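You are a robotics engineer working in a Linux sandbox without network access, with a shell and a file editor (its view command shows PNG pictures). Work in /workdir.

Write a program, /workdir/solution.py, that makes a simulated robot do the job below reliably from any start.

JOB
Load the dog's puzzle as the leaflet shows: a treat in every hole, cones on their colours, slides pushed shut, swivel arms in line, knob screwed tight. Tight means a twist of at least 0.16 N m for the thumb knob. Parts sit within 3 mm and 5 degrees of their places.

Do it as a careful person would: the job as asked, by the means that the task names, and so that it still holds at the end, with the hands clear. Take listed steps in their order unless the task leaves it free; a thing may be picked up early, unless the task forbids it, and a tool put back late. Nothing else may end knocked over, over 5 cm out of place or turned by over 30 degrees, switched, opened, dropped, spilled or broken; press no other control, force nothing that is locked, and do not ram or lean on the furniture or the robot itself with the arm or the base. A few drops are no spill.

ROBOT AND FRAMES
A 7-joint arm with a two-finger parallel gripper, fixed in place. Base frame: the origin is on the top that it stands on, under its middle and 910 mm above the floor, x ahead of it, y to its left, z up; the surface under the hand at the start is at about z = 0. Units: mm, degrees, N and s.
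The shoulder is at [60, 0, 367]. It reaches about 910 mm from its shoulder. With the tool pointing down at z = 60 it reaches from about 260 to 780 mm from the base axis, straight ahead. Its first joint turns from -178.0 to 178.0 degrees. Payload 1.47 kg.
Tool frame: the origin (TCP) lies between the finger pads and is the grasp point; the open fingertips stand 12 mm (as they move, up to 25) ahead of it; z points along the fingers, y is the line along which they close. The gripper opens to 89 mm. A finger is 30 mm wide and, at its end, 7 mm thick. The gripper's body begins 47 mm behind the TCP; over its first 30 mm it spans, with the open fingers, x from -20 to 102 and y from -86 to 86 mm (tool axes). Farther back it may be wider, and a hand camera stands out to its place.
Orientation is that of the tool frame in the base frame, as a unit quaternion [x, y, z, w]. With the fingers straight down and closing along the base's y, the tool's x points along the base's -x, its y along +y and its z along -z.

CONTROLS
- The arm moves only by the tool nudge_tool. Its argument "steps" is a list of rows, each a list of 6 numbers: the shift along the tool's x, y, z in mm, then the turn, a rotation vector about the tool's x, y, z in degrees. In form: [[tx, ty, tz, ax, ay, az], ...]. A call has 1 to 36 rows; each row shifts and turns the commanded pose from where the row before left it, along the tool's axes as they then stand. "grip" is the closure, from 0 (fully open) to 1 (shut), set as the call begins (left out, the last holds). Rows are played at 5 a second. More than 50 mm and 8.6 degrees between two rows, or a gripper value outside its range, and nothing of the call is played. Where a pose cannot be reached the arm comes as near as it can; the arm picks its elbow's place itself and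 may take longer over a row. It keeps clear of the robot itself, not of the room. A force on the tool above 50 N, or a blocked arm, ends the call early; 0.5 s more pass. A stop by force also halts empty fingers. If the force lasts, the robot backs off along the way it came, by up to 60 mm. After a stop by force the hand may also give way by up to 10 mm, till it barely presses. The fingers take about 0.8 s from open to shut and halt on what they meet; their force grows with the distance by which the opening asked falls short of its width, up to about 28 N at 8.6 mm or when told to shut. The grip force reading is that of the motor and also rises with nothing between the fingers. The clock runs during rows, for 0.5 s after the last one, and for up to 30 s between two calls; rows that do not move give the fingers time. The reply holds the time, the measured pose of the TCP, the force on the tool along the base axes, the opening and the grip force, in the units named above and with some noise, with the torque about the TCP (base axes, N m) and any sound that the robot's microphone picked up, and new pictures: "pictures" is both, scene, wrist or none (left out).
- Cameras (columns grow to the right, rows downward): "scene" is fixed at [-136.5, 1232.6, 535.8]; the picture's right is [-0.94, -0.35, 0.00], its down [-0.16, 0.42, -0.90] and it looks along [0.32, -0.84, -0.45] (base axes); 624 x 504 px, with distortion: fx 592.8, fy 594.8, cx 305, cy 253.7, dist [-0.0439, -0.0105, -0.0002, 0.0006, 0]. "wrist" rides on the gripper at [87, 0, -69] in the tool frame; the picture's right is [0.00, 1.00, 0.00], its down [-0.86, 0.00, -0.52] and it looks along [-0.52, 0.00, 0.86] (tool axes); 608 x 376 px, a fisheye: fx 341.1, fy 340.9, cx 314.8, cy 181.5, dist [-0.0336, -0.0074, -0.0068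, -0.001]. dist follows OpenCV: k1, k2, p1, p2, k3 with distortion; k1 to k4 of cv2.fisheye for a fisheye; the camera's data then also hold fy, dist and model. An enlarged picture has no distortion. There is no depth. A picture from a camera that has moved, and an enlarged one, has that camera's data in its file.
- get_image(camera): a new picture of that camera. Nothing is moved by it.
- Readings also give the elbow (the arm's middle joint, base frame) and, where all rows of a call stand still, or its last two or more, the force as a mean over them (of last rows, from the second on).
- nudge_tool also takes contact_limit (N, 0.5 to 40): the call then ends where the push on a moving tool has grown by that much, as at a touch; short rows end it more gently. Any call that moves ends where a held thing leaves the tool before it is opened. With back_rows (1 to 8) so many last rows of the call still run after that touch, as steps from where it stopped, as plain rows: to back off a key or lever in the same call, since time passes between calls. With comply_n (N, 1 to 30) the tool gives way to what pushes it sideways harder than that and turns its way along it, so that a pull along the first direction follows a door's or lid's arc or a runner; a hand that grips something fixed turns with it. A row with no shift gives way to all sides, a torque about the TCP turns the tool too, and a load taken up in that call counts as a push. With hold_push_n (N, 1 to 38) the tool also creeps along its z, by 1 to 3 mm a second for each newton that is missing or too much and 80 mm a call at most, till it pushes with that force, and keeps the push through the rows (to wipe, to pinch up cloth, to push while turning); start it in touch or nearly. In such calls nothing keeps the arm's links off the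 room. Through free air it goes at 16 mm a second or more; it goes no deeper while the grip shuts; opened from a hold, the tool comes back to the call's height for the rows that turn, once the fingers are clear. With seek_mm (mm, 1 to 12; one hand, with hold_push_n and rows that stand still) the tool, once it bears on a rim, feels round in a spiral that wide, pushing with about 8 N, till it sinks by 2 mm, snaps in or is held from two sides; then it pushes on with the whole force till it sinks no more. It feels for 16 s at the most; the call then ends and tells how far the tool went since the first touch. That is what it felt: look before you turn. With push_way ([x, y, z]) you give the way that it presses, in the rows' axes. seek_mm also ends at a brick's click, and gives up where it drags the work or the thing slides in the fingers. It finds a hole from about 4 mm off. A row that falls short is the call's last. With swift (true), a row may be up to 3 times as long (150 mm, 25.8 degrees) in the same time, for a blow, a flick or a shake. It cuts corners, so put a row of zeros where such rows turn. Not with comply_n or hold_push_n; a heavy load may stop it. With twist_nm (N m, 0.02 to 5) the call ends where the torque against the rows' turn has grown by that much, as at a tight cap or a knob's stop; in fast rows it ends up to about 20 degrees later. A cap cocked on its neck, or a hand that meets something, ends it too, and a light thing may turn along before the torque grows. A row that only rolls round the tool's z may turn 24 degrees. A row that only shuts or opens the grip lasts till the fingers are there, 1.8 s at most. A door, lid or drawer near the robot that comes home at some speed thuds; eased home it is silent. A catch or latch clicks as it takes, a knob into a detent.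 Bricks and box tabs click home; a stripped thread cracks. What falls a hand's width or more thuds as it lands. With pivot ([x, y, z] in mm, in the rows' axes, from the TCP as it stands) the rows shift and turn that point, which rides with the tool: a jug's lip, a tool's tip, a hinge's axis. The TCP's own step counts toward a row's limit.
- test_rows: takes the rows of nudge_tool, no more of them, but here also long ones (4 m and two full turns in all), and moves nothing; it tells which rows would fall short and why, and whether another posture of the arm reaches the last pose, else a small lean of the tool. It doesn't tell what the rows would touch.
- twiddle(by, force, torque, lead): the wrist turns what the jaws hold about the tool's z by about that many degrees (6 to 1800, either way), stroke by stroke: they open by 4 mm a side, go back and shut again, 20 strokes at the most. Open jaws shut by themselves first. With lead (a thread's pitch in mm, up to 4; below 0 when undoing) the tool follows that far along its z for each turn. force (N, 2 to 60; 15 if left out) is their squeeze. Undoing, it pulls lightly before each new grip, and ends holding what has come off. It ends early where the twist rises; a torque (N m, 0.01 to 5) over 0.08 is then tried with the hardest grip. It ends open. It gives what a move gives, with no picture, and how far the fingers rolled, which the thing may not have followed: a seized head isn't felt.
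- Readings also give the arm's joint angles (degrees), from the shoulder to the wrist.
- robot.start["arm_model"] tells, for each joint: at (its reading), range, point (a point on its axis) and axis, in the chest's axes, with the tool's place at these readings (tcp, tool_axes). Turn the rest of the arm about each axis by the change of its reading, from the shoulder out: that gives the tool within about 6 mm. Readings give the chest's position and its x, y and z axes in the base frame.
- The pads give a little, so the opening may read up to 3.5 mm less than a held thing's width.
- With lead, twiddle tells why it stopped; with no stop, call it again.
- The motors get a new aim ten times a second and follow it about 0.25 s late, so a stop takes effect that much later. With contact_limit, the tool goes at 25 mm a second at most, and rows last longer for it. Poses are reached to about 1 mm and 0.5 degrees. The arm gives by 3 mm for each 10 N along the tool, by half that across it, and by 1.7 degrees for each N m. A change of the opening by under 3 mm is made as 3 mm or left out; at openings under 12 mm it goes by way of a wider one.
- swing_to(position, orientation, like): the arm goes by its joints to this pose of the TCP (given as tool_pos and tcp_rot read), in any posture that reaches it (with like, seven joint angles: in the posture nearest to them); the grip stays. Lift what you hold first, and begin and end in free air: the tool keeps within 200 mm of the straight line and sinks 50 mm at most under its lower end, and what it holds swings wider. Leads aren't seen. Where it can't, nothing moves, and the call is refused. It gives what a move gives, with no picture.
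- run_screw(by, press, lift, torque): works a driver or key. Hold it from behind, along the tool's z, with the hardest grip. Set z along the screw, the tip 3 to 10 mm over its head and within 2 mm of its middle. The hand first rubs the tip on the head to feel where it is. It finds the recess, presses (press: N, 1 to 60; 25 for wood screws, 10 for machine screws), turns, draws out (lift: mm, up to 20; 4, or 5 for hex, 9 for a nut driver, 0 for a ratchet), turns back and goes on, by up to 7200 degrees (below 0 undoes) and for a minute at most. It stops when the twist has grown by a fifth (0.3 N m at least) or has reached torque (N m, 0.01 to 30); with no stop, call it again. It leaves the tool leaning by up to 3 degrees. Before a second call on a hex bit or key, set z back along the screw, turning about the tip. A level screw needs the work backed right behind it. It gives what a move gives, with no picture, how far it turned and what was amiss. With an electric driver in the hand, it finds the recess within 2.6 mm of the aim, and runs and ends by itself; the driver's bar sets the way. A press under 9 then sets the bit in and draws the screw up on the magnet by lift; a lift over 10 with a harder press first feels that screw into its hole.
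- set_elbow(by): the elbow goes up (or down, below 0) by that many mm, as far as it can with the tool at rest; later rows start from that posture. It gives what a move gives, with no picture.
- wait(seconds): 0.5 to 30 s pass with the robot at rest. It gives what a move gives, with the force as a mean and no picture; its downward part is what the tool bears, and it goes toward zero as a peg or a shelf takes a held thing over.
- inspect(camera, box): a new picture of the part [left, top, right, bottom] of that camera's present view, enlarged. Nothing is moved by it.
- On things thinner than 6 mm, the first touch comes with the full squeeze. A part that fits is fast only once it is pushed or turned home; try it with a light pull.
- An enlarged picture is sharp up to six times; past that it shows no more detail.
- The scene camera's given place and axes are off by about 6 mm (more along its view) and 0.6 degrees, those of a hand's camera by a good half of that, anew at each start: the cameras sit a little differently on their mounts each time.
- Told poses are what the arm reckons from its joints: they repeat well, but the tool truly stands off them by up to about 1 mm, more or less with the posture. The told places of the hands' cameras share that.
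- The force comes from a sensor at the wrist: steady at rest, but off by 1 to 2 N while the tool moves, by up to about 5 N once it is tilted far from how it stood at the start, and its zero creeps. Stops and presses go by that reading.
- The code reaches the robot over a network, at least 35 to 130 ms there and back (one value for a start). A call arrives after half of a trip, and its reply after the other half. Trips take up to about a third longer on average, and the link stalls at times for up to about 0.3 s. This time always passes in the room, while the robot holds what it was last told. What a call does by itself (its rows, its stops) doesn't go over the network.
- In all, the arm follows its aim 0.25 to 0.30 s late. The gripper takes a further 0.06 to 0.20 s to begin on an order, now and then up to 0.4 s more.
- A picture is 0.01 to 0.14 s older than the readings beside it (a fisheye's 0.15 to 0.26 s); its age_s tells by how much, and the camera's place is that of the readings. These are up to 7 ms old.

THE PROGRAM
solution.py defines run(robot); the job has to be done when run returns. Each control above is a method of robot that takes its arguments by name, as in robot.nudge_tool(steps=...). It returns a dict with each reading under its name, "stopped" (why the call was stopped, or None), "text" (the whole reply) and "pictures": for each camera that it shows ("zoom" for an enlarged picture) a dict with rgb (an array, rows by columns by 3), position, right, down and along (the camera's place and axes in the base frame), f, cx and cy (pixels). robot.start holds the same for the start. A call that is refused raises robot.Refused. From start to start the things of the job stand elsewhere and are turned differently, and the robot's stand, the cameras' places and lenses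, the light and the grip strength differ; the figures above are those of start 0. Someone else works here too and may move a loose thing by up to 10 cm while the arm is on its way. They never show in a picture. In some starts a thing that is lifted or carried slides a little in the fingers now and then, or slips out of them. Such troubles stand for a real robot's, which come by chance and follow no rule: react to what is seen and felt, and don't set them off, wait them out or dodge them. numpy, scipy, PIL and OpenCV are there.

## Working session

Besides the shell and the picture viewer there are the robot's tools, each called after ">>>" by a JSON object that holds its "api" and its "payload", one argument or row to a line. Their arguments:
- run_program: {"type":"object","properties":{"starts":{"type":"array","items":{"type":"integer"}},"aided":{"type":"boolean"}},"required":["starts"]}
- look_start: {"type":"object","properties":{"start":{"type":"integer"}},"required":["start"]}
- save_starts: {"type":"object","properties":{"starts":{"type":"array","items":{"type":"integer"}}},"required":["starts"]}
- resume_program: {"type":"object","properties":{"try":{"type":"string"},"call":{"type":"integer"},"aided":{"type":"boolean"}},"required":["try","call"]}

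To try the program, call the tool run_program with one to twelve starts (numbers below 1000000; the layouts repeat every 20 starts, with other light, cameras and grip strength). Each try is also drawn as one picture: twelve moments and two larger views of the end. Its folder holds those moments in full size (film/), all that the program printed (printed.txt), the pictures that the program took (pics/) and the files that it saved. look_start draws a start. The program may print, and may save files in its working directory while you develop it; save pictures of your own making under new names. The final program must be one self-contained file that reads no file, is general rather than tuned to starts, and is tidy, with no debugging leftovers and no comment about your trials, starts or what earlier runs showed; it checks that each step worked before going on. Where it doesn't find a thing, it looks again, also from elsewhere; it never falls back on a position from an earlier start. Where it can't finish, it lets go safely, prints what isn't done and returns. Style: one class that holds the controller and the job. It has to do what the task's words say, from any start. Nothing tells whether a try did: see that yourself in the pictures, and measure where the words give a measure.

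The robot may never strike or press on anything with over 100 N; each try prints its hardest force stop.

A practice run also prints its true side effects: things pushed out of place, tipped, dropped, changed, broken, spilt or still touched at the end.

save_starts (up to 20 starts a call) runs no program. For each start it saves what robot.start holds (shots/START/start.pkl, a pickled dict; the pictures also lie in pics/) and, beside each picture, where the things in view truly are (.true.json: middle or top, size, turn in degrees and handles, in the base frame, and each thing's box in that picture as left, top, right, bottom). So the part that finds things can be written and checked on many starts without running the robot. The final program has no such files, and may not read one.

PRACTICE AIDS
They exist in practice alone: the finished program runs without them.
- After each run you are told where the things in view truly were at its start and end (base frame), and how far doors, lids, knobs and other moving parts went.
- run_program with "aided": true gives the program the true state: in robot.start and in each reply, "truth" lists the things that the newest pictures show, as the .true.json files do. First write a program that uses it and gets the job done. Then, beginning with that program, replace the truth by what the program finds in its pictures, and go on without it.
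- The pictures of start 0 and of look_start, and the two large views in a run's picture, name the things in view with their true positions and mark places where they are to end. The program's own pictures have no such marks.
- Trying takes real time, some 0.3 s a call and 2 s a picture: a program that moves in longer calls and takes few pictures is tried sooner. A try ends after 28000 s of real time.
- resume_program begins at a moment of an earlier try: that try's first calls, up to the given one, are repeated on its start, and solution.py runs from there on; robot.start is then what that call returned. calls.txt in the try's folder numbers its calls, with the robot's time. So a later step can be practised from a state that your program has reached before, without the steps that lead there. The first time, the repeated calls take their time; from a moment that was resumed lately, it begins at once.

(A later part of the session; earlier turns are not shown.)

```bash
cd /workdir && cat src/f_job*
```

```text
    # ---------------------------------------------------------------- checking

    def gripping(self, model):
        """Whether the fingers press on something as wide as a part."""
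        excess = self.state['gripper_width'] - model.width
        return self.state['grasp_force'] > 1.3 and -4 < excess < 2.5

    def holding(self):
        """Whether a part is still in the hand: by the feel of the grip or else by a look."""
        if self.held and not (self.gripping(PARTS[self.held.kind]) or self.see_held()):
            print(f'A part has slipped from the fingers ({self.held.kind}).')
            self.held = None
        return self.held is not None

    def see_held(self):
        """Measures where the part sits in the fingers."""
        model = PARTS[self.held.kind]
        view = self.close_up(carry(self.tool() @ self.held.offset, model.corners), 10)
        tool, view.hand = view.tool, view.hand[:-len(model.solids)]
        pads = shift(z=self.fingertip(model.width) - 6)
        best, offset = 0.0, self.held.offset
        guesses = (0, 0), (0, 6), (12, 0), (-12, 0), (28, 3), (-28, 3), (0, -6), (0, 12)
        for play, (angle, slip) in product((1, 6), guesses):
            start = shift(z=slip) @ pads @ turn(Y, angle) @ np.linalg.inv(pads) @ offset
            pose, score = self.fit(model, tool @ start, [view], (4, 3, 2, 1.2, 0.8, 0.5),
                                   slack=(4, play, 4, play, 8, play), axes=tool[:3, :3])
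            score -= 0.02 * (play - 1)      # the pads seldom let it twist
            if score > max(best, FAIR_FIT):
                best, self.held.offset = score, np.linalg.inv(tool) @ pose
            if best > GOOD_FIT:
                break
        return best > 0

    def see_base(self):
        """Measures the base's pose from where the hand is; False if it isn't where it was."""
        self.lens.tool = self.tool()
        points = carry(self.base, BASE.edges[:, :3])
        eye = self.eye(self.lens)
        ahead = unit(points - eye[:3, 3]) @ eye[:3, 2]
        view = self.close_up(points[ahead >= min(0.78, np.quantile(ahead, 0.7))], 5)
        level = shift(*self.base[:3, 3]) @ turn(Z, heading(self.base[:, 0]))
        pose, score = self.fit(BASE, level, [view], (6, 4, 3, 2, 1.2, 0.8),
                               slack=(5, 5, 2, 0.05, 0.05, 3), cover=self.seated_bodies())
        if score > FAIR_FIT:
            self.base = pose
        return score > FAIR_FIT

    def find_base(self):
        """Finds the base anew from high above."""
        bearing = heading(self.base[:3, 3] - self.shoulder)
        views = self.sweep((bearing + side, 400, 8) for side in (-20, 0, 20))
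        rough = self.spot_base(views) if views else None
        if rough is not None:
            cover = [(rough @ np.linalg.inv(self.base) @ pose, body)
                     for pose, body in self.seated_bodies()]
            pose, score = self.fit(BASE, rough, views, (10, 8, 5, 3, 2, 1.5),
                                   slack=(30, 30, 0.5, 0.05, 0.05, 10), cover=cover)
            if score > 0.8 * FAIR_FIT:
                self.base = pose
                self.redraw()

    def see_seat(self, seat):
        """The pose in which a part is seen in or on its seat, or None."""
        model, pose = PARTS[seat.kind], self.base @ seat.pose
        sunk = -1 if seat.rim == POST_TOP else min(seat.rim - seat.pose[2, 3], model.side[1]) - 1.5
        cover = [(pose, block(-70, 70, -70, 70, -30, sunk))]
        cover += [(self.base, body) for body in BASE.solids[1:]]
        if seat.kind != 'treat':            # the models have no cups to look into
            cover += self.seated_bodies(seat)
        if any(other.kind == 'lid' for other in self.seated):
            cover.append((self.base, JOINT))
        view = self.close_up(carry(pose, model.corners), 10)
        turns = turn(Z, np.arange(0, 360, 30)) if model.round else ()
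        level = [pose, *(pose @ spin @ shift(x=3) for spin in turns[::2])]
        level += [pose @ turn(Z, angle) for angle in (5, -5, 10, -10, 16, -16) if model.span]
        leaning = [pose @ spin @ shift(x=aside) @ leant(model, lean) for spin in turns
                   for lean, aside in ((20, -5), (20, 0), (40, 3), (65, 3), (90, 1), (90, 4))]
        fair = FAIR_FIT + 0.07 * (seat.kind == 'slide')     # the treat under it has a like outline
        best, sighted = 0.0, None
        for starts, sway, least in ((level, 2, fair), (leaning, 20, GOOD_FIT)):
            for start in starts:
                found, score = self.fit(model, start, [view], (4, 3, 2, 1.2, 0.8, 0.6),
                                        slack=(4, 4, 2, sway, sway, sway + 4), cover=cover)
                score *= self.likeness(seat.kind, found, view, cover)
                if score > max(best, least):
                    best, sighted = score, found
                if best > GOOD_FIT:
                    return sighted
        return sighted

    def check(self, seat):
        """Looks at a seat, in doubt from three sides. Returns the part seen there, if any, with its
        misfit: how far it is off, where 1 is just right and infinity not seen at all."""
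        model, views = PARTS[seat.kind], []
        part = Record(kind=seat.kind, pose=self.base @ seat.pose, merit=2.0, misses=0,
                      misfit=np.inf)
        play = (5.5, 4, 10) if seat.kind == 'treat' else (2.5, 2.5, 3.5)
        for look in range(3):
            stay = look == 0 and norm((self.aim - part.pose)[:2, 3]) < 70
            if not stay and not any(self.travel(pose) for pose in self.viewpoints(part, views)):
                break
            views.append(Record(tool=self.tool(), mount=self.lens.mount))
            self.see_base()
            pose = self.see_seat(seat)
            if pose is not None:
                off = gap(self.base @ seat.pose, pose)
                swivel = tilt(pose) if model.round else norm(off[3:])
                misfit = max(np.divide((norm(off[:2]), abs(off[2]), swivel), play))
                if misfit < part.misfit:
                    part.pose, part.misfit = pose, misfit
            if part.misfit < 1:
                break
        return part

    # ---------------------------------------------------------------- handling parts

    def approach(self, goal):
        """Takes the hand to a pose near its work; notes what can't be had."""
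        way = gap(self.aim, goal)
        near = norm(way[:2]) < 12 and norm(way[3:]) < 12
        arrived = self.feel(goal, force=8) if near else self.travel(goal)
        if not arrived and (self.held is None or self.gripping(PARTS[self.held.kind])):
            self.balked.append(goal)
        return arrived

    def lower(self, goal, press=0.0):
        """Feels down to a tool pose, and by press mm beyond; whether it got there."""
        if self.aim[2, 3] - goal[2, 3] < 20 or self.feel(shift(z=12) @ goal, 4, 5):
            self.feel(shift(z=-press) @ goal, 2, 4)
        return self.tool()[2, 3] - goal[2, 3] < 2.5

    def seat_down(self, seat, entry, seek):
        """Lowers the held part into its seat; once it has entered, it may rub on the way.

        With seek, a part that lands on the rim is led round in a small spiral till it drops in.
        """
        goal, press = self.carrying(entry), {'treat': 0, 'knob': 4}.get(seat.kind, 1)
        for _ in range(4):
            goal[:2, 3] = self.aim[:2, 3]
            if self.lower(goal, press):
                return self.holding()
            outside = (self.tool() @ self.held.offset)[2, 3] > seat.rim - 4
            if not self.holding() or (outside and not seek):
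                break
            if outside:
                self.state = self.robot.nudge_tool(steps=[[0.0] * 6] * 5, hold_push_n=5, seek_mm=2,
                                                   push_way=(-self.aim[2, :3]).tolist())
                self.aim, seek = self.tool(), False
                self.line(shift(z=2) @ self.aim)
        return False

    def pick(self, part, plan):
        """Grasps a part as planned and lifts it."""
        model, hold = PARTS[part.kind], plan.spin @ plan.hold
        self.open_to(model.width + PLAY)
        hand = self.outer_points()
        entry = max((hold, hold @ shift(z=-RUN_UP)),
                    key=lambda pose: min(self.clearance(carry(part.pose @ pose, hand)), 11))
        lowest = carry(part.pose @ entry, hand)[:, 2].min()
        hover = shift(z=max(carry(part.pose, model.corners)[:, 2].max() + 22 - lowest, 0))
        if not self.approach(hover @ part.pose @ entry):
            return False
        view = self.close_up(carry(part.pose, model.corners), 12)
        pose, score = self.fit(model, part.pose, [view], (4, 3, 2, 1.2, 0.8, 0.6),
                               slack=(4, 4, 0.5, 0.1, 0.1, 0.1 if model.round else 3),
                               cover=self.neighbours(part))
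        if score < FAIR_FIT:
            return False
        if not (self.approach(hover @ pose @ entry) and self.lower(pose @ hold)):
            self.balked.append(pose @ hold)
            self.line(hover @ pose @ entry, 15)
            return False
        for extra in (0, 1.2, 1.2):
            self.open_to(model.width - model.squeeze - extra)
            if self.gripping(model):
                break
            self.open_to(model.width + PLAY)
        else:
            self.line(hover @ pose @ entry, 15)
            return False
        self.held = Record(kind=part.kind, offset=np.linalg.inv(plan.hold))
        self.loose = [other for other in self.loose if other is not part]
        self.redraw()
        if not any(self.feel(self.lift_off(), force=10) for _ in range(2)):
            self.loose.append(part)
            self.redraw()
            self.let_go()
            return False
        edges = carry(self.aim @ self.held.offset, model.edges[:, :3])
        self.rise(max(self.depth(6, edges) + 10, 35))
        return True

    def let_go(self):
        self.open_to(PARTS[self.held.kind].width + PLAY - 1)
        self.held = None
        way = self.lift_off()
        self.line([*way, shift(z=35) @ way[-1]], 15)

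    def carrying(self, pose, height=None):
        """The tool pose that puts the held part in a pose, or over it with its foot at a height."""
        if height is not None:
            lowest = carry(pose, PARTS[self.held.kind].corners)[:, 2].min()
            pose = shift(z=max(height - lowest, 0.5)) @ pose
        return pose @ np.linalg.inv(self.held.offset)

    def line_up(self, seat, entry):
        """Brings the held part over its seat, measuring both; returns its exact entry, or None."""
        low = self.carrying(entry, seat.rim + 18)
        stops = [low]
        if norm(gap(self.aim, low)[:3]) > 40:
            joints, level = self.inverse(low[None])[0][0], low[2, 3] + POST_TOP - seat.rim
            stops[:0] = [pose for pose, _ in self.above(low, joints, level)]
        for stop in stops:
            if not self.approach(stop):
                return None
            if not self.see_base():
                self.find_base()
                return None
        self.redraw()
        if not (self.holding() and self.see_held()):
            return None
        entry = self.best_put(self.target(seat))
        if entry is None or norm(gap(self.aim, self.carrying(entry))[3:]) > 6:
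            return None
        return entry

    def place(self, seat):
        """Sets the held part in its seat and lets go of it; if it won't go in, it stays held."""
        offsets = [(0, 0), (0, 0), (0, 0.8), (0, -0.8), (0.9, 0), (-0.9, 0), (0, 0), (0, 0)]
        for _ in range(len(offsets) + 3):
            if not (offsets and self.holding()):
                break
            entry = self.best_put(self.target(seat))
            if entry is None:
                break
            entry = self.line_up(seat, entry)
            if entry is None:
                continue
            entry = shift(*self.base[:3, :2] @ offsets.pop(0)) @ entry
            over = self.carrying(entry, seat.rim + 3)
            if self.approach(over):
                self.trim(over)
                if self.seat_down(seat, entry, seek=len(offsets) < 2 and seat.kind != 'treat'):
                    if seat.kind == 'knob':
                        self.tighten()
                    else:
                        self.let_go()
                    if seat.kind == 'slide':
                        self.push_shut(seat, entry)
                    return
            self.line(shift(z=max(over[2, 3] - self.aim[2, 3], 0)) @ self.aim, 8)
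            self.rise(15)

    def push_shut(self, seat, entry):
        """Pushes a slide along its channel from its entry, till it is seen at the end."""
        self.open_to(PLAY)
        run = carry(np.linalg.inv(self.base @ seat.pose), entry[None, :3, 3])[0, 0]
        for _ in range(4):
            home = self.base @ seat.pose @ turn(Z, 0 if run < 0 else 180)
            hold = self.best_stroke(self.pushes(), home @ shift(x=-abs(run) - 10), home, PLAY)
            if hold is None:
                return
            start, near, beyond = home @ shift(x=np.array([-abs(run) - 6, -8, 9])) @ hold
            if self.approach(shift(z=30) @ start) and self.lower(start):
                if any(self.feel(near, 5, 8) for _ in range(2)):
                    self.feel(beyond, 1, 4)
                self.feel(shift(*-8 * home[:3, 0]) @ self.aim)
            else:
                self.balked.append(start)
            self.rise(45)
            if self.check(seat).misfit < 1:
                return

    def tighten(self):
        """Screws the knob down till it takes the twist."""
        for angle in (360, *[720] * 7):
            self.state = self.robot.twiddle(by=angle, force=20, torque=KNOB_TWIST, lead=KNOB_LEAD)
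            self.aim = self.tool()
            self.tight = 'torque asked' in (self.state['stopped'] or '')
            if self.tight:
                break
        self.held = None
        self.rise(45)

    def stroke(self, part, start, run, press):
        """Draws the shut fingertips along a level line past a part, pressing down with a force."""
        self.redraw(part)
        hold = self.best_stroke(self.presses(), shift(*start), shift(*start + run), 0)
        self.redraw()
        self.open_to(0)
        if hold is not None and self.approach(shift(*start + 30 * Z) @ hold):
            self.trim(self.aim)
            if self.lower(shift(*start) @ hold):
                if press:
                    way = dict(hold_push_n=press, push_way=(-self.aim[2, :3]).tolist())
                    self.state = self.robot.nudge_tool(steps=[[0.0] * 6] * 5, **way)
                    self.aim = self.tool()
                    self.line(shift(*run) @ self.aim, max(norm(run) / 30, 1), **way)
                    self.aim = self.tool()
                else:
                    self.feel(shift(*run) @ self.aim, 3, 4)
            self.rise(40)

    def drag(self, part, run):
        """Drags a part by a level shift with the fingertips on its top."""
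        corners = carry(part.pose, PARTS[part.kind].corners)
        start = corners[corners[:, 2] > corners[:, 2].max() - 1.5].mean(0)
        if norm(run) > 1:
            self.stroke(part, start + 1.5 * Z, run, 3)
            part.pose = shift(*run / 2) @ part.pose     # it may have followed, or not

    def coax(self, part, seat):
        """Helps a treat that sits askew into its hole: drags it off the rim, or tips it upright."""
        middle, axis = self.middle(part), part.pose[:3, 2]
        inward = ((self.base @ seat.pose)[:3, 3] - middle) * [1, 1, 0]
        if abs(axis[2]) > 0.85:
            self.drag(part, inward + 6 * unit(inward))
        elif abs(axis[2]) < 0.3:
            self.drag(part, 20 * np.sign(axis @ inward) * unit(axis * [1, 1, 0]))
        else:
            way = -np.sign(axis[2]) * unit(axis * [1, 1, 0])
            top = carry(part.pose, PARTS[part.kind].corners)[:, 2].max()
            self.stroke(part, np.r_[middle[:2], top - 2.5] - 30 * way, 32 * way, 0)

    def make_room(self):
        """Draws the base out a little by its bare post, if open seats lie by the robot's stand."""
        seats = np.array([seat.pose[:3, 3] for seat in islice(leaflet(), len(self.seated), None)])
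        bare = not any(seat.rim == POST_TOP for seat in self.seated)
        while bare and self.leeway >= 6 and self.clearance(carry(self.base, seats)) < 20:
            self.redraw(BASE)
            rim = carry(self.base, SLAB.edges[SLAB.edges[:, 2] == 0, :3] + 5 * Z)
            offsets = self.slidings(rim, self.leeway)
            room = self.clearance(carry(self.base, seats) + offsets[:, None])
            cost = (norm(offsets) + abs(offsets @ self.base[:3, 0]) / 2
                    + 5 * np.maximum(35 - room, 0) + self.crowding(rim + offsets[:, None], 40))
            self.leeway -= max(self.draw_base(offsets[cost.argmin()]), 3)
            if not self.see_base():
                self.find_base()
            self.redraw()

    def draw_base(self, offset):
        """Shifts the base by its post; returns how far it went."""
        grips = shift(0, POST_Y, POST_TOP - 17) @ turn(Z, np.arange(0, 360, 15)) @ FLIP
        hold = self.best_stroke(grips, self.base, shift(*offset) @ self.base, 3 * PLAY)
        self.redraw()
        if hold is None or norm(offset) < 1:
            return 0
        self.open_to(3 * PLAY)
        if not (self.approach(shift(z=70) @ self.base @ hold) and self.see_base()):
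            return 0
        grip, went = self.base @ hold, np.zeros(2)
        if self.approach(shift(z=70) @ grip) and self.lower(grip):
            self.open_to(0)
            self.feel(shift(*offset) @ grip, 2, 30)
            self.open_to(3 * PLAY)
            went = (self.tool() - grip)[:2, 3]
            self.base = shift(*went) @ self.base
        self.rise(70)
        return norm(went)

    def set_aside(self):
        """Sets the held part down on a free spot; it is then a loose part again."""
        kind = self.held.kind
        for attempt in range(5):
            if not self.holding():
                break
            self.see_held()
            spot = self.best_put(self.spare_target(PARTS[kind], self.aim @ self.held.offset))
            if spot is None:
                break
            goal = self.carrying(spot)
            if not (self.approach(shift(z=40) @ goal) and self.holding()):
                continue
            self.see_held()
            if attempt < 2 and norm(gap(goal, self.carrying(spot))[3:]) > 6:
                continue
            goal[:3, 3] += (spot - goal @ self.held.offset)[:3, 3]
            self.lower(goal, 1.5 if kind == 'treat' else 6)
            if self.tool()[2, 3] - goal[2, 3] < 10 and self.holding():
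                self.loose.append(Record(kind=kind, pose=spot, merit=2.0, misses=0))
                self.let_go()
                self.redraw()
                return True
            self.balked.append(goal)
            self.rise(40)
        return False

    def abandon(self):
        """Lowers the held part as it is, till it touches something, and lets go of it there."""
        corners = carry(self.aim @ self.held.offset, PARTS[self.held.kind].corners)
        self.feel(shift(z=self.depth(0, corners) - 3) @ self.aim)
        self.let_go()

    # ---------------------------------------------------------------- the job

    def look_round(self, offset):
        """Surveys the counter anew and lists the loose parts."""
        self.open_to(FULL_OPENING)
        views = self.survey(offset)
        if self.base is None and not self.calibrate(views):
            self.base = None
            return False
        self.loose = [part for part in self.loose if part.merit > CREDIBLE]
        self.chart(views)
        self.take_stock(views)
        return True

    def occupies(self, part, seat):
        return self.apart(part, self.base @ seat.pose) < 20

    def fetch(self, seat):
        """A loose part for a seat, measured closely, or None; one that is in the way goes first."""
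        def urgency(part):
            on_base = self.read(self.support, self.middle(part)) > MAT_HEIGHT
            return part.merit - part.misses + on_base + 9 * self.occupies(part, seat)

        for offset in (None, 20, 10):
            if offset is not None:
                self.look_round(offset)
            for _ in range(3):
                parts = [part for part in self.likeliest(seat.kind) if part.merit > 0.6]
                if not parts:
                    break
                part = self.study(max(parts, key=urgency))
                if part is not None:
                    return part
        return None

    def bring(self, part, seat, attempt):
        """Takes a part to its seat, or nearer to that; whether it is now there or gone astray."""
        plan = self.plan(part, seat, attempt)
        if plan is None or not self.pick(part, plan):
            part.misses += 0.5
            if part.kind == 'treat' and self.occupies(part, seat):
                self.coax(part, seat)
            elif plan is None or (plan.cost > 80 and part.misses > 0.5):
                self.drag(part, self.roomier(part))
            return False
        if plan.direct:
            self.place(seat)
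        if self.holding() and self.set_aside():
            return False
        if self.holding():
            self.abandon()
        return True

    def fill(self, seat):
        """Fills one seat, beginning anew after each mishap; returns the part's misfit."""
        released = False
        for attempt in range(11):
            if released or (seat.kind == 'treat' and 'treat' in self.strays):
                part = self.check(seat)
                seen = part.misfit < np.inf
                if seen:
                    self.supersede(part)
                if part.misfit < 1 or (seen and (attempt > 6 or seat.kind in ('slide', 'knob'))):
                    return part.misfit
                self.strays.add(seat.kind)
                if seen:
                    self.loose.append(part)
                    if seat.kind == 'treat' and self.plan(part, seat, 0) is None:
                        self.coax(part, seat)
                        continue
                elif released:
                    self.look_round(0)
            self.make_room()
            if attempt and seat.kind == 'treat':
                self.straighten()
            part = self.fetch(seat)
            if part is None:
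                break
            released = self.bring(part, seat, attempt)
        return np.inf

    def align(self, seat):
        """Turns a swivel arm or the lid into line by pinching its end."""
        model = PARTS[seat.kind]
        grips = (self.base @ seat.pose @ self.spins(model) @ shift(36, 0, model.side[1] - 9) @ FLIP
                 @ shift(z=-self.fingertip(model.width)))
        grip = grips[self.arm_strain(grips).argmin()]
        self.open_to(FULL_OPENING)
        above = shift(z=POST_TOP + 30 - seat.pose[2, 3]) @ grip
        if self.approach(above):
            self.trim(above)
            if self.lower(grip):
                self.open_to(model.width - 1)
                self.open_to(model.width + 2 * PLAY)
            self.line(above, 15)

    def straighten(self):
        """Turns back what has swivelled out of line; returns the misfits of all that can swivel."""
        misfits = {}
        for seat in self.seated:
            if PARTS[seat.kind].span and self.held is None:
                misfits[seat.name] = self.check(seat).misfit
                if misfits[seat.name] > 1:
                    self.align(seat)
                    misfits[seat.name] = self.check(seat).misfit
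        return misfits

    def withdraw(self):
        """Sets down what the hand holds and takes the hand clear."""
        if self.holding() and not self.set_aside() and self.holding():
            self.abandon()
        self.sweep([(heading(self.aim[:3, 3] - self.shoulder), 440, 12)])

    def load(self):
        seats, misfits = list(leaflet()), {}
        try:
            self.line(shift(z=420 - self.aim[2, 3]) @ self.aim)
            if any(self.look_round(offset) for offset in (0, 20)):
                for seat in seats:
                    misfits[seat.name] = self.fill(seat)
                    if misfits[seat.name] == np.inf:
                        break
                    self.seated.append(seat)
                    self.redraw()
            misfits.update(self.straighten())
        except (self.robot.Refused, ValueError) as reason:
            print('The job had to stop:', reason)
        self.withdraw()
        undone = [seat.name for seat in seats
                  if misfits.get(seat.name, np.inf) > 1 or (seat.kind == 'knob' and not self.tight)]
        print('Not done: ' + ', '.join(undone) if undone else 'The puzzle is loaded.')


def run(robot):
    PuzzleLoader(robot).load()
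```

```bash
cd /workdir && cat src/a_head.py src/e_plan.py
```

```text
"""Loads the dog's puzzle as its leaflet shows, guided by the wrist camera.

The robot surveys the counter, calibrates its camera on the puzzle's base and then
fetches part after part: it measures the part, plans a grasp that suits both the
pick and the seat, measures the part again in the fingers, seats it by touch and
looks whether it sits. Lengths are in mm, angles in degrees, poses are 4x4 matrices.
"""
from contextlib import suppress
from itertools import islice, product
from types import SimpleNamespace as Record

import cv2
import numpy as np
from scipy import ndimage
from scipy.spatial.transform import Rotation

X, Y, Z = np.eye(3)
COMPASS = np.array([(np.cos(angle), np.sin(angle), 0) for angle in np.radians(range(0, 360, 15))])


def shift(x=0.0, y=0.0, z=0.0):
    """Translations; the arguments broadcast."""
    offset = np.stack(np.broadcast_arrays(x, y, z), -1)
    pose = np.zeros(offset.shape[:-1] + (4, 4)) + np.eye(4)
    pose[..., :3, 3] = offset
    return pose


def turn(axis, angle):
    """Rotations about a unit axis through the origin; the angle broadcasts."""
    cross = np.zeros((4, 4))
    cross[:3, :3] = np.cross(np.eye(3), axis)
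    angle = np.radians(angle)[..., None, None]
    return np.eye(4) + np.sin(angle) * cross + (1 - np.cos(angle)) * (cross @ cross)


def step(vector):
    """The pose for a shift and a rotation vector, six numbers."""
    pose = shift(*vector[:3])
    pose[:3, :3] = Rotation.from_rotvec(vector[3:], degrees=True).as_matrix()
    return pose


def gap(start, end):
    """Shift and rotation vector from one pose to another, along the base axes."""
    spin = Rotation.from_matrix(end[..., :3, :3] @ start[..., :3, :3].swapaxes(-1, -2))
    return np.concatenate([end[..., :3, 3] - start[..., :3, 3], spin.as_rotvec(degrees=True)], -1)


def moved(pose, vector):
    """The pose after a shift and a turn about its own origin, along the base axes."""
    return shift(*pose[:3, 3]) @ step(vector) @ shift(*-pose[:3, 3]) @ pose


def between(start, end, length, angle):
    """The poses on the straight way to an end pose, at most that length and angle apart."""
    way = gap(start, end)
    count = int(max(norm(way[:3]) / length, norm(way[3:]) / angle)) + 1
    return np.array([moved(start, way * index / count) for index in range(1, count + 1)])


def carry(pose, points):
    return points @ pose[..., :3, :3].swapaxes(-1, -2) + pose[..., None, :3, 3]


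def norm(vectors):
    return np.linalg.norm(vectors, axis=-1)


def unit(vectors):
    return vectors / (norm(vectors)[..., None] + 1e-12)


def tilt(pose):
    """The angle between a pose's z axis and the vertical."""
    return np.degrees(np.arccos(np.clip(pose[..., 2, 2], -1, 1)))


def heading(vector):
    return np.degrees(np.arctan2(vector[..., 1], vector[..., 0]))


def dotted(starts, ends, left, right, sharp):
    """Points along edges, as rows: place, direction, both faces' normals, length, sharpness."""
    lengths = norm(ends - starts)
    counts = np.ceil(lengths / 4).astype(int)
    edge = np.repeat(np.arange(len(counts)), counts)
    along = np.concatenate([(np.arange(n) + 0.5) / n for n in counts])[:, None]
    run = (ends - starts)[edge]
    return np.c_[starts[edge] + along * run, unit(run), left[edge], right[edge],
                 lengths[edge] / counts[edge], sharp[edge]]


def solid(profile, core=(0, 0), at=(0, 0), sides=32):
    """A convex body: a profile of (radius, height) swept round a rectangle of half sizes core."""
    radius, height = np.array(profile, float).T
    angle = (np.arange(sides) + 0.5) * 2 * np.pi / sides
    spoke = np.c_[np.cos(angle), np.sin(angle)]
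    plan = at + np.sign(spoke) * core + radius[:, None, None] * spoke
    rings = np.dstack([plan, np.repeat(height[:, None], sides, 1)])
    out, up = np.r_[0, np.diff(height), 0][:, None], np.r_[-1, -np.diff(radius), 1][:, None]
    facing = angle + np.pi / sides
    faces = unit(np.dstack([out * np.cos(facing), out * np.sin(facing), up + 0 * facing]))
    starts = np.r_[rings, rings[:-1]].reshape(-1, 3)
    ends = np.r_[np.roll(rings, -1, 1), rings[1:]].reshape(-1, 3)
    left = np.r_[faces[:-1], np.roll(faces[1:-1], 1, 1)].reshape(-1, 3)
    right = np.r_[faces[1:], faces[1:-1]].reshape(-1, 3)
    normals = np.unique(faces.reshape(-1, 3).round(9), axis=0)
    corners = rings.reshape(-1, 3)
    return Record(corners=corners, normals=normals, offsets=(corners @ normals.T).max(0),
                  edges=dotted(starts, ends, left, right, (left * right).sum(1) < 0.75))


def block(x0, x1, y0, y1, z0, z1):
    return solid([(0, z0), (0, z1)], (abs(x1 - x0) / 2, abs(y1 - y0) / 2),
                 ((x0 + x1) / 2, (y0 + y1) / 2), 4)


def mark(x, y, z, facing=1):
    """The edge points of a line through some points of a level face: a rim or a painted line."""
    points = np.stack(np.broadcast_arrays(x, y, z), -1)
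    normals = np.tile(facing * Z, (len(points) - 1, 1))
    return dotted(points[:-1], points[1:], normals, normals, np.ones(len(normals)))


def circle(radius, x, y, z, facing=1):
    angle = np.linspace(0, 2 * np.pi, 33)
    return mark(x + radius * np.cos(angle), y + radius * np.sin(angle), z, facing)


def shape(solids, marks=(), seen_from=-1, **traits):
    """A thing made of convex bodies; its edges below the height seen_from are not used."""
    corners = np.vstack([body.corners for body in solids])
    edges = np.vstack([body.edges for body in solids] + list(marks))
    return Record(solids=solids, corners=corners, middle=(corners.min(0) + corners.max(0)) / 2,
                  edges=edges[edges[:, 2] > seen_from], **traits)


def part_model(solids, marks=(), round=True, squeeze=8, spins=(0,), aside=(0, 2.5, 5, 8, 11),
               span=0, lowest=-99, rests=(0,), rights=0, count=1, **traits):
    """A part, standing on z = 0, and how it may be held.

    width: between the pads, of which they are asked for squeeze less; side, span: the heights and
    the half length where they can bear; spins: their directions; aside: how far they may be off its
    axis; lowest: the height that they must stay above; rests: the tilts in which it may be found;
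    rights: the tilt from which it falls back on its foot; count: how many there are.
    """
    return shape(solids, marks, round=round, squeeze=squeeze, spins=spins, span=span, lowest=lowest,
                 aside=np.unique(np.r_[aside, np.negative(aside)]), rests=rests, rights=rights,
                 count=count, **traits)


def leant(model, lean):
    """The pose in which a part leans on the plane z = 0 with its middle over the origin."""
    pose = turn(Y, lean) @ shift(*-model.middle)
    return shift(z=-carry(pose, model.corners)[:, 2].min()) @ pose


def seat_for(kind, name, pose, rim, entries=None, fall=0):
    """A part's place: rim is the top of what it has to pass, fall how far it may be let fall.

    The entries are poses in which it is set down, to be pushed or screwed home from there.
    """
    entries = pose[None] if entries is None else entries
    return Record(kind=kind, name=name, pose=pose, rim=rim, entries=entries, fall=fall)


# The puzzle, in the frame of its base: x along the long side, y away from the channel.
DECK, CHANNEL_Y, CHANNEL_FLOOR, POST_Y, POST_TOP = 34.0, -66.0, 26.0, 40.0, 104.2
RINGS = {'blue': (110, 5), 'green': (110, 70), 'yellow': (-110, 70), 'red': (-110, 5)}
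SLAB = solid([(8.2, 0), (8.2, DECK)], (141.8, 96.8))
BASE = shape(
    [SLAB, solid([(4, DECK), (4, POST_TOP - 1), (3, POST_TOP)], at=(0, POST_Y), sides=16)]
    + [block(45.3 * i, 111.9 * i, CHANNEL_Y + 18.15 * j, CHANNEL_Y + 31.9 * j, DECK, DECK + 3.3)
       for i in (-1, 1) for j in (-1, 1)],
    [circle(radius, *place, DECK) for colour, place in RINGS.items()
     for radius in (21.7 if colour == 'yellow' else 22.75, 28.4)]
    + [mark((-42, 42), CHANNEL_Y + side, DECK) for side in (-23.5, 23.6)],
    seen_from=DECK - 0.1, round=False)
CHANNEL = block(-105, 105, CHANNEL_Y - 23, CHANNEL_Y + 23, 0, CHANNEL_FLOOR)
RECESSES = [solid([(21.7, 0), (21.7, 24)], at=place) for place in RINGS.values()]
JOINT = solid([(9.5, 56), (9.5, 58)], (51.8, 14.8), (0, POST_Y))    # of the arms, white on white
KNOB_TWIST, KNOB_LEAD = 0.25, 1.25      # N m, with a margin over the 0.16 asked for; mm a turn
BASE_TINT = np.array([1.42, 1.0, 0.42])  # of its wood, in linear light

PARTS = {
    'arm': part_model(
        [solid([(8.2, 0), (8.2, 23)], (51.8, 14.8))],
        [circle(4.5, 0, 0, 0, -1), circle(4.5, 0, 0, 23), circle(14.9, -36, 0, 23),
         circle(14.9, 36, 0, 23)],
        colour='white', round=False, width=46, side=(0, 23), span=48, aside=(0, 15, 30),
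        rests=(0, 22, 160, 180), rights=65, count=2),
    'lid': part_model(
        [solid([(8.2, 0), (8.2, 11.8)], (51.7, 14.8))], [circle(4.5, 0, 0, 11.8)],
        colour='brown', round=False, width=46, side=(0, 12), span=48, aside=(0, 15, 30),
        rests=(0, 22)),
    'slide': part_model(
        [solid([(4, 0), (4, 6.8)], (21, 19)), solid([(8, 6.8), (8, 26), (6, 28)])],
        colour='brown', round=False, width=16, squeeze=3.7, side=(7, 26), spins=range(0, 180, 30),
        aside=(0, 4, 8), lowest=9, rests=(0, 25, 50, 80, 125), rights=30, count=2),
    'treat': part_model(
        [solid([(9, 0), (11, 2), (11, 14), (9, 16)], sides=24)], [circle(5.15, 0, 0, 16)],
        colour='brown', width=22, squeeze=2.5, side=(2, 14), rests=(0, 38, 90), rights=28,
        count=10),
    'knob': part_model(
        [solid([(8.7, 0), (8.7, 5)]), solid([(8.7, 5), (14.7, 7), (14.7, 20), (11.75, 23)])],
        [circle(4.1, 0, 0, 0, -1)],
        colour='black', width=29.5, side=(7, 20), rests=(0, 60, 90, 180), rights=8),
    **{colour: part_model(
        [solid([(19.6, 0), (21, 1.6), (21, 30), (11, 46), (6, 50)])], [circle(16.4, 0, 0, 0, -1)],
        colour=colour, width=42, squeeze=4, side=(2, 30), aside=(0, 4, 8, 12),
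        rests=(0, 18, 90, 122), rights=15) for colour in RINGS},
}


# Weights of red, green and blue whose sum is positive on a part, but not on its empty seat.
TINTS = {'treat': (1, -2.15, 0), 'slide': (1, -1.65, 0), 'lid': (1, -1.55, 0), 'arm': (0, -1, 2),
         'knob': (-1, 1.4, 0), 'blue': (0, -1.5, 1), 'green': (-2, 1, 0), 'yellow': (0, 1, -7),
         'red': (1, -3, 0)}


def leaflet():
    """The seats, in the order in which the leaflet fills them."""
    sides = (('left', -1), ('right', 1))
    for colour, (x, y) in RINGS.items():
        yield seat_for('treat', f'treat under the {colour} cone', shift(x, y, 18.3), DECK, fall=20)
    for side, sign in sides:
        yield seat_for('treat', f'treat under the {side} slide', shift(sign * 80, CHANNEL_Y, 8),
                       CHANNEL_FLOOR, fall=28)
    for side, sign in sides:
        yield seat_for('slide', f'{side} slide', shift(sign * 80.3, CHANNEL_Y, CHANNEL_FLOOR), DECK,
                       shift(sign * np.array([15, 0, -15]), CHANNEL_Y, CHANNEL_FLOOR))
    for colour, (x, y) in RINGS.items():
        yield seat_for(colour, f'{colour} cone', shift(x, y, 24), DECK)
    for tier, z in (('lower', DECK), ('upper', DECK + 23)):
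        yield seat_for('arm', f'{tier} swivel arm', shift(0, POST_Y, z), POST_TOP)
        for side, sign in sides:
            yield seat_for('treat', f'{side} treat in the {tier} arm',
                           shift(sign * 36, POST_Y, z + 4.7), z + 23, fall=22)
    yield seat_for('lid', 'lid', shift(0, POST_Y, DECK + 46), POST_TOP)
    yield seat_for('knob', 'knob', shift(0, POST_Y, DECK + 58), POST_TOP,
                   shift(0, POST_Y, POST_TOP - 2)[None])


# The robot's own stand and its hand behind the fingers (tool frame).
POLE, POLE_CLEARANCE, REACH = (-110, 170), 125, 910
PLATE = block(-138, 138, -130, 216, 68.5, 102)
PLATE_AND_BELOW = block(-138, 138, -130, 216, -50, 102)
STAND = [solid([(107, 0), (107, 20)]), solid([(65, 100), (65, 430)], at=(60, 0)),
         solid([(45, 100), (45, 900)], at=POLE)]
PALM = [block(-20, 20, -52, 52, -77, -47), block(-37, 37, -50, 50, -150, -77),
        block(74, 110, -14, 14, -98, -62), block(37, 74, -6, 6, -135, -85),
        block(-62, -37, -16, 16, -135, -95), block(-40, 40, -56, 56, -190, -150)]
FULL_OPENING, PLAY = 88.7, 8.0      # PLAY: how much wider than a part the fingers open
RUN_UP = 55.0                       # how far the hand comes in along its fingers under the plate
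BLOCKED = 1e4                       # the cost of what can't be done
GOOD_FIT, FAIR_FIT = 0.8, 0.6       # shares of a model's edges found in the pictures
LEAST_OUTLINE = 50.0                # the length of edges that a picture must show for a full score
GRAZING = 0.2                       # the sine of the angle under which a face counts as edge-on
CREDIBLE = 1.35                     # the merit from which a sighting is taken for a real part
MAT_HEIGHT, PARTS_HEIGHT, CLUTTER_HEIGHT = 10.0, 70.0, 340.0
FLIP = np.diag([1.0, -1.0, -1.0, 1.0])
MAP_CORNER, MAP_SIZE = np.array([-450.0, -900.0]), np.array([1380, 1800])

    # ---------------------------------------------------------------- planning grasps

    def grasps(self, model):
        """Tool poses in a part's frame, by orientation and placement, and how poorly they hold."""
        spin, pitch = np.reshape(np.meshgrid(model.spins, np.arange(-130, 131, 10)), (2, -1, 1))
        heights = np.arange(2, model.side[1] + 7, 2)
        aside, height = np.reshape(np.meshgrid(model.aside, heights), (2, -1))
        tip = self.fingertip(model.width)
        holds = turn(Z, spin) @ shift(aside, 0, height) @ turn(Y, pitch) @ FLIP @ shift(z=-tip)
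        length = deepest = 0
        for x in np.arange(-model.span, model.span + 1, 4):
            side = shift(x, 0, np.arange(*model.side, 0.5) + 0.25)[:, :3, 3]
            local = carry(np.linalg.inv(holds), side)
            on_pad = np.clip((14 - abs(local[..., 0])) / 7, 0, 1) * (local[..., 2] < tip - 1.5)
            length = np.maximum(length, 0.5 * on_pad.sum(-1))
            deepest = np.maximum(deepest, (on_pad * (tip - local[..., 2])).max(-1))
        corner = height - 15 * abs(np.sin(np.radians(pitch))) - 60 * (abs(pitch) > 90)
        return holds, (30 / (length + 0.01) + abs(aside) / 4 + 2 * np.maximum(7 - deepest, 0)
                       + BLOCKED * ((length < 3.5) | (corner < model.lowest)))

    def pokes(self, opening):
        """Attitudes of the empty hand, and the x, y and z of its fingers' ends in each."""
        bearing, lean, spin = np.reshape(np.mgrid[0:360:30, 0:51:10, 0:360:15], (3, -1))
        attitudes = turn(Z, bearing) @ turn(Y, lean) @ turn(Z, spin) @ FLIP
        attitudes = attitudes[(lean > 0) | (bearing == 0)]
        fingers = self.fingers(opening)
        ends = carry(attitudes, self.lattice(fingers[0:2] + fingers[4:6], 1.5, faces=2))
        return attitudes, *np.moveaxis(ends, 2, 0)

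    def pushes(self):
        """Tool poses in a slide's frame in which the fingers meet its knob squarely."""
        attitudes, x, y, z = self.pokes(PLAY)
        holds = []
        for height in (16.5, 13.5, 10):
            up = height - z.min(1)
            low, high = (np.where(z + up[:, None] < top, x, -np.inf) for top in (23.5, 27))
            nose = low > low.max(1, keepdims=True) - 1
            poses = shift(-8 - low.max(1), -(y * nose).sum(1) / nose.sum(1), up) @ attitudes
            holds.append(poses[high.max(1) - low.max(1) < 2.5])
        return np.vstack(holds)

    def presses(self):
        """Tool poses in which the shut fingers come down on the origin."""
        attitudes, x, y, z = self.pokes(0)
        nose = z < z.min(1, keepdims=True) + 1
        x, y = ((along * nose).sum(1) / nose.sum(1) for along in (x, y))
        return shift(-x, -y, -z.min(1)) @ attitudes

    def hand_strain(self, poses, width, fall, run_up):
        """Costs for rows of tool poses round a part, and how far each has to be raised."""
        ends, rest = self.hand_points(width + PLAY)
        ends[:, 2] += self.fingertip(width) - self.fingertip(width + PLAY)
        ends = carry(poses, ends)
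        sunk = self.depth(2, ends) + 1.5
        lift = np.clip(sunk, 0, fall)
        clear = self.depth(0, ends) + 0.5 <= lift
        ends, rest = (points + lift[clear, None, None] * Z
                      for points in (ends[clear], carry(poses[clear], rest)))
        hand = np.concatenate([ends, rest], 1)
        drawn_back = self.clearance(hand - run_up * poses[clear, None, :3, 2])
        from_below = np.minimum(self.clearance(hand, PLATE), drawn_back)
        plate = np.maximum(self.clearance(hand), from_below)
        cost = np.full(len(poses), BLOCKED)
        cost[clear] = (lift[clear] + np.clip(self.depth(6, ends) + 3.5, 0, 8)
                       + 80 * (sunk[clear] > fall) + 120 * (self.depth(6, rest) > -2)
                       + BLOCKED * ((self.depth(2, rest) > -1) | (plate < 2))
                       + 2 * np.clip(self.depth(12, rest) + 8, 0, 15)
                       + 0.2 * np.clip(self.depth(22, rest) + 20, 0, 30)
                       + np.maximum(11 - plate, 0) ** 2 + self.crowding(hand, 30))
        return cost, lift

    def arm_strain(self, poses):
        """Costs for rows of tool poses that the arm has to come down to."""
        joints, reached = self.inverse(poses)
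        reached &= self.inverse(shift(z=70) @ poses, joints)[1]
        margin = np.minimum(joints - self.arm.limits[0], self.arm.limits[1] - joints).min(1)
        cost = (self.cramped(joints) + np.maximum(13 - margin, 0) ** 2 / 4 + abs(joints[:, 6]) / 200
                + np.maximum(45 - joints[:, 3], 0) / 2)
        for pose in self.balked:
            way = gap(pose, poses)
            cost += 120 * ((norm(way[:, :2]) < 30) & (norm(way[:, 3:]) < 18))
        return cost + BLOCKED * ~reached

    def strain(self, places, holds, wanted, width, steepest, fall=0, run_up=0):
        """Costs and lifts, by orientation, placement and place, of holding a part at some places.

        Only the wanted holds are weighed, and only with the tool tilted by steepest at most.
        """
        poses = places @ holds[:, :, None]
        lean = tilt(poses @ FLIP)
        live = wanted[..., None] & (lean <= steepest)
        cost, lift = np.full(live.shape, BLOCKED), np.zeros(live.shape)
        cells = np.argwhere(live)
        for first in range(0, len(cells), 250):
            chunk = tuple(cells[first:first + 250].T)
            cost[chunk], lift[chunk] = self.hand_strain(poses[chunk], width, fall, run_up)
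        cost += (lean / 10) ** 2
        way, place = np.nonzero(cost.min(1) < BLOCKED)
        if len(way):
            best = way, cost.argmin(1)[way, place], place
            cost[way, :, place] += self.arm_strain(shift(z=lift[best]) @ poses[best])[:, None]
        return cost, lift

    @staticmethod
    def spins(model):
        """The turns about its axis that leave a part as it was."""
        return turn(Z, np.arange(0, 360, 15 if model.round else 180))

    def target(self, seat):
        """All the ways in which a part may take its seat."""
        model = PARTS[seat.kind]
        places = np.vstack(self.base @ seat.entries[:, None] @ self.spins(model))
        overhung = self.clearance(carry(places, model.edges[:, :3])) < 4
        onward = norm(places[:, :3, 3] - (self.base @ seat.pose)[:3, 3])
        return Record(places=places, cost=BLOCKED * overhung + (onward - onward.min()) / 3,
                      fall=seat.fall, coaxial=seat.kind == 'knob')

    def spare_target(self, model, pose):
        """Poses on free, level spots in which a part can be left for a better grasp."""
        points = self.grid(20).reshape(-1, 3)
        points = points[abs(norm((points - self.shoulder)[:, :2]) - 440) < 110]
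        points[:, 2] = self.read(self.ground, points)
        cost = norm(points - pose[:3, 3]) / 25 + self.crowding(points[:, None], 170)
        cost += 40 * (self.read(self.tabletop, points[:, None] + 180 * COMPASS) == 0).mean(1)
        for radius, penalty in ((0, BLOCKED), (22, BLOCKED), (45, 200), (70, 20), (100, 4)):
            ring = points[:, None] + radius * COMPASS
            uneven = self.read(self.heights[12], ring) != points[:, 2:]
            uneven |= self.read(self.ground, ring) != points[:, 2:]
            cost += penalty * (uneven | (self.read(self.tabletop, ring) == 0)).any(1)
        leans = {0: 0, model.rights: max(8, 2 * model.rights - 50)}
        leans.update({lean: 45 + lean / 2.5 for lean in model.rests
                      if model.round and 80 < lean < tilt(pose) + 10})
        places, costs = [], []
        for _ in range(2):
            spot, spot_cost = points[cost.argmin()], cost.min()
            cost += 500 * (norm(points - spot) < 150)
            for lean, lean_cost in leans.items():
                poses = self.resting(model, spot, np.arange(0, 360, 30), lean)
                later = np.zeros(len(poses))
                if lean > 80:           # it must lie so that it can be stood up next
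                    hold = (shift(z=model.side[1]) @ turn(Y, 50 - lean) @ turn(Z, 180) @ FLIP
                            @ shift(z=-self.fingertip(model.width)))
                    later = self.arm_strain(poses @ hold) + self.crowding(
                        carry(poses @ hold, self.hand_points(model.width)[1]), 40)
                places += [poses, poses @ turn(Z, 180)]
                costs += [later + spot_cost + lean_cost] * 2
        return Record(places=np.vstack(places), cost=np.concatenate(costs),
                      fall=2 * model.round, coaxial=False)

    def put_strain(self, target, holds, wanted, model, steepest):
        """Costs and lifts, by orientation, placement and place, of bringing a part to a target."""
        if target.coaxial:
            wanted = wanted & (norm(np.linalg.inv(holds)[..., :2, 3]) < 1.5)
            steepest = 2.5
        cost, lift = self.strain(target.places, holds, wanted, model.width, steepest, target.fall)
        return cost + target.cost, lift

    def plan(self, part, seat, attempt):
        """The grasp that takes a part best to its seat, or else to a spare spot; None if none does.

        The more attempts a seat has taken, the less is expected of a spare spot. A cone that the
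        camera sees end on can't be measured well enough in the fingers to be seated.
        """
        model = PARTS[part.kind]
        holds, slackness = self.grasps(model)
        spins = self.spins(model)
        sight = unit((holds @ self.lens.mount)[..., :3, 3] - model.middle)
        end_on = np.clip(20 * (abs(sight[..., 2]) - 0.9), 0, 1) * (part.kind in RINGS)
        self.redraw(part)
        best = Record(cost=400, hold=None)
        for steepest, direct, enough in ((22, True, 40), (66, True, 90), (66, False, 0)):
            if direct:
                picks, _ = self.strain(part.pose @ spins, holds, slackness < BLOCKED, model.width,
                                       steepest, run_up=RUN_UP)
            target = self.target(seat) if direct else self.spare_target(model, part.pose)
            cost = slackness + picks.min(2)
            puts, _ = self.put_strain(target, holds, cost < best.cost, model, steepest)
            cost += puts.min(2) + (70 * end_on if direct else 50 + 50 * min(attempt, 3))
            index = np.unravel_index(cost.argmin(), cost.shape)
            if cost[index] < best.cost:
                best = Record(cost=cost[index], hold=holds[index], direct=direct,
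                              spin=spins[picks[index].argmin()])
            if best.cost < enough:
                break
        self.redraw()
        return None if best.hold is None else best

    def best_put(self, target):
        """The best pose in which to let go of the part as it is held, or None if there is none."""
        hold = np.linalg.inv(self.held.offset)
        cost, lift = self.put_strain(target, hold[None, None], np.ones((1, 1), bool),
                                     PARTS[self.held.kind], 70)
        swivel = norm(gap(self.aim, target.places @ hold)[:, 3:])
        cost = cost[0, 0] + swivel / 60 + 12 * (swivel > 6)
        index = cost.argmin()
        return None if cost[index] > 400 else shift(z=lift[0, 0, index]) @ target.places[index]

    def roomier(self, part):
        """The level shift that takes a part to where the hand has more room round it."""
        model, middle = PARTS[part.kind], self.middle(part)
        self.redraw(part)
        points = carry(part.pose, model.edges[::2, :3])
        floor = points[:, 2].min()
        points += 2 * unit(middle - points)
        points[:, 2] = floor + 5
        offsets = self.slidings(points, 100)
        points = points + offsets[:, None]
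        cost = (norm(offsets) / 5 + np.maximum(60 - self.clearance(points), 0)
                + 40 * (self.read(self.support, points) < floor - 4).mean(1))
        for margin in (6, 12, 22, 45):
            cost += 15 * (self.read(self.heights[margin], points) > floor + 5).mean(1)
        yaws = np.arange(90, 450, 180 if model.span or tilt(part.pose) > 45 else 45)
        grips = (shift(*middle) @ turn(Z, heading(part.pose[:, 1]) + yaws) @ FLIP
                 @ shift(z=2 - self.fingertip(model.width)))
        strain = self.strain(shift(*offsets.T), grips[:, None], np.ones((len(grips), 1), bool),
                             model.width, 1)[0]
        self.redraw()
        best = offsets[(cost + np.minimum(strain.min((0, 1)), 150)).argmin()]
        return unit(best) * min(norm(best), 26) if model.round else best

    def best_stroke(self, holds, start, end, opening):
        """Of some tool poses in a thing's frame, the best for shifting it between two poses."""
        places = np.r_[start[None], between(start, end, 12, 90)]
        cost = self.strain(places, holds[:, None], np.ones((len(holds), 1), bool),
                           opening - PLAY, 60)[0][:, 0]
        cost = cost.max(1) + cost.mean(1)
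        return holds[cost.argmin()] if cost.min() < BLOCKED else None
```

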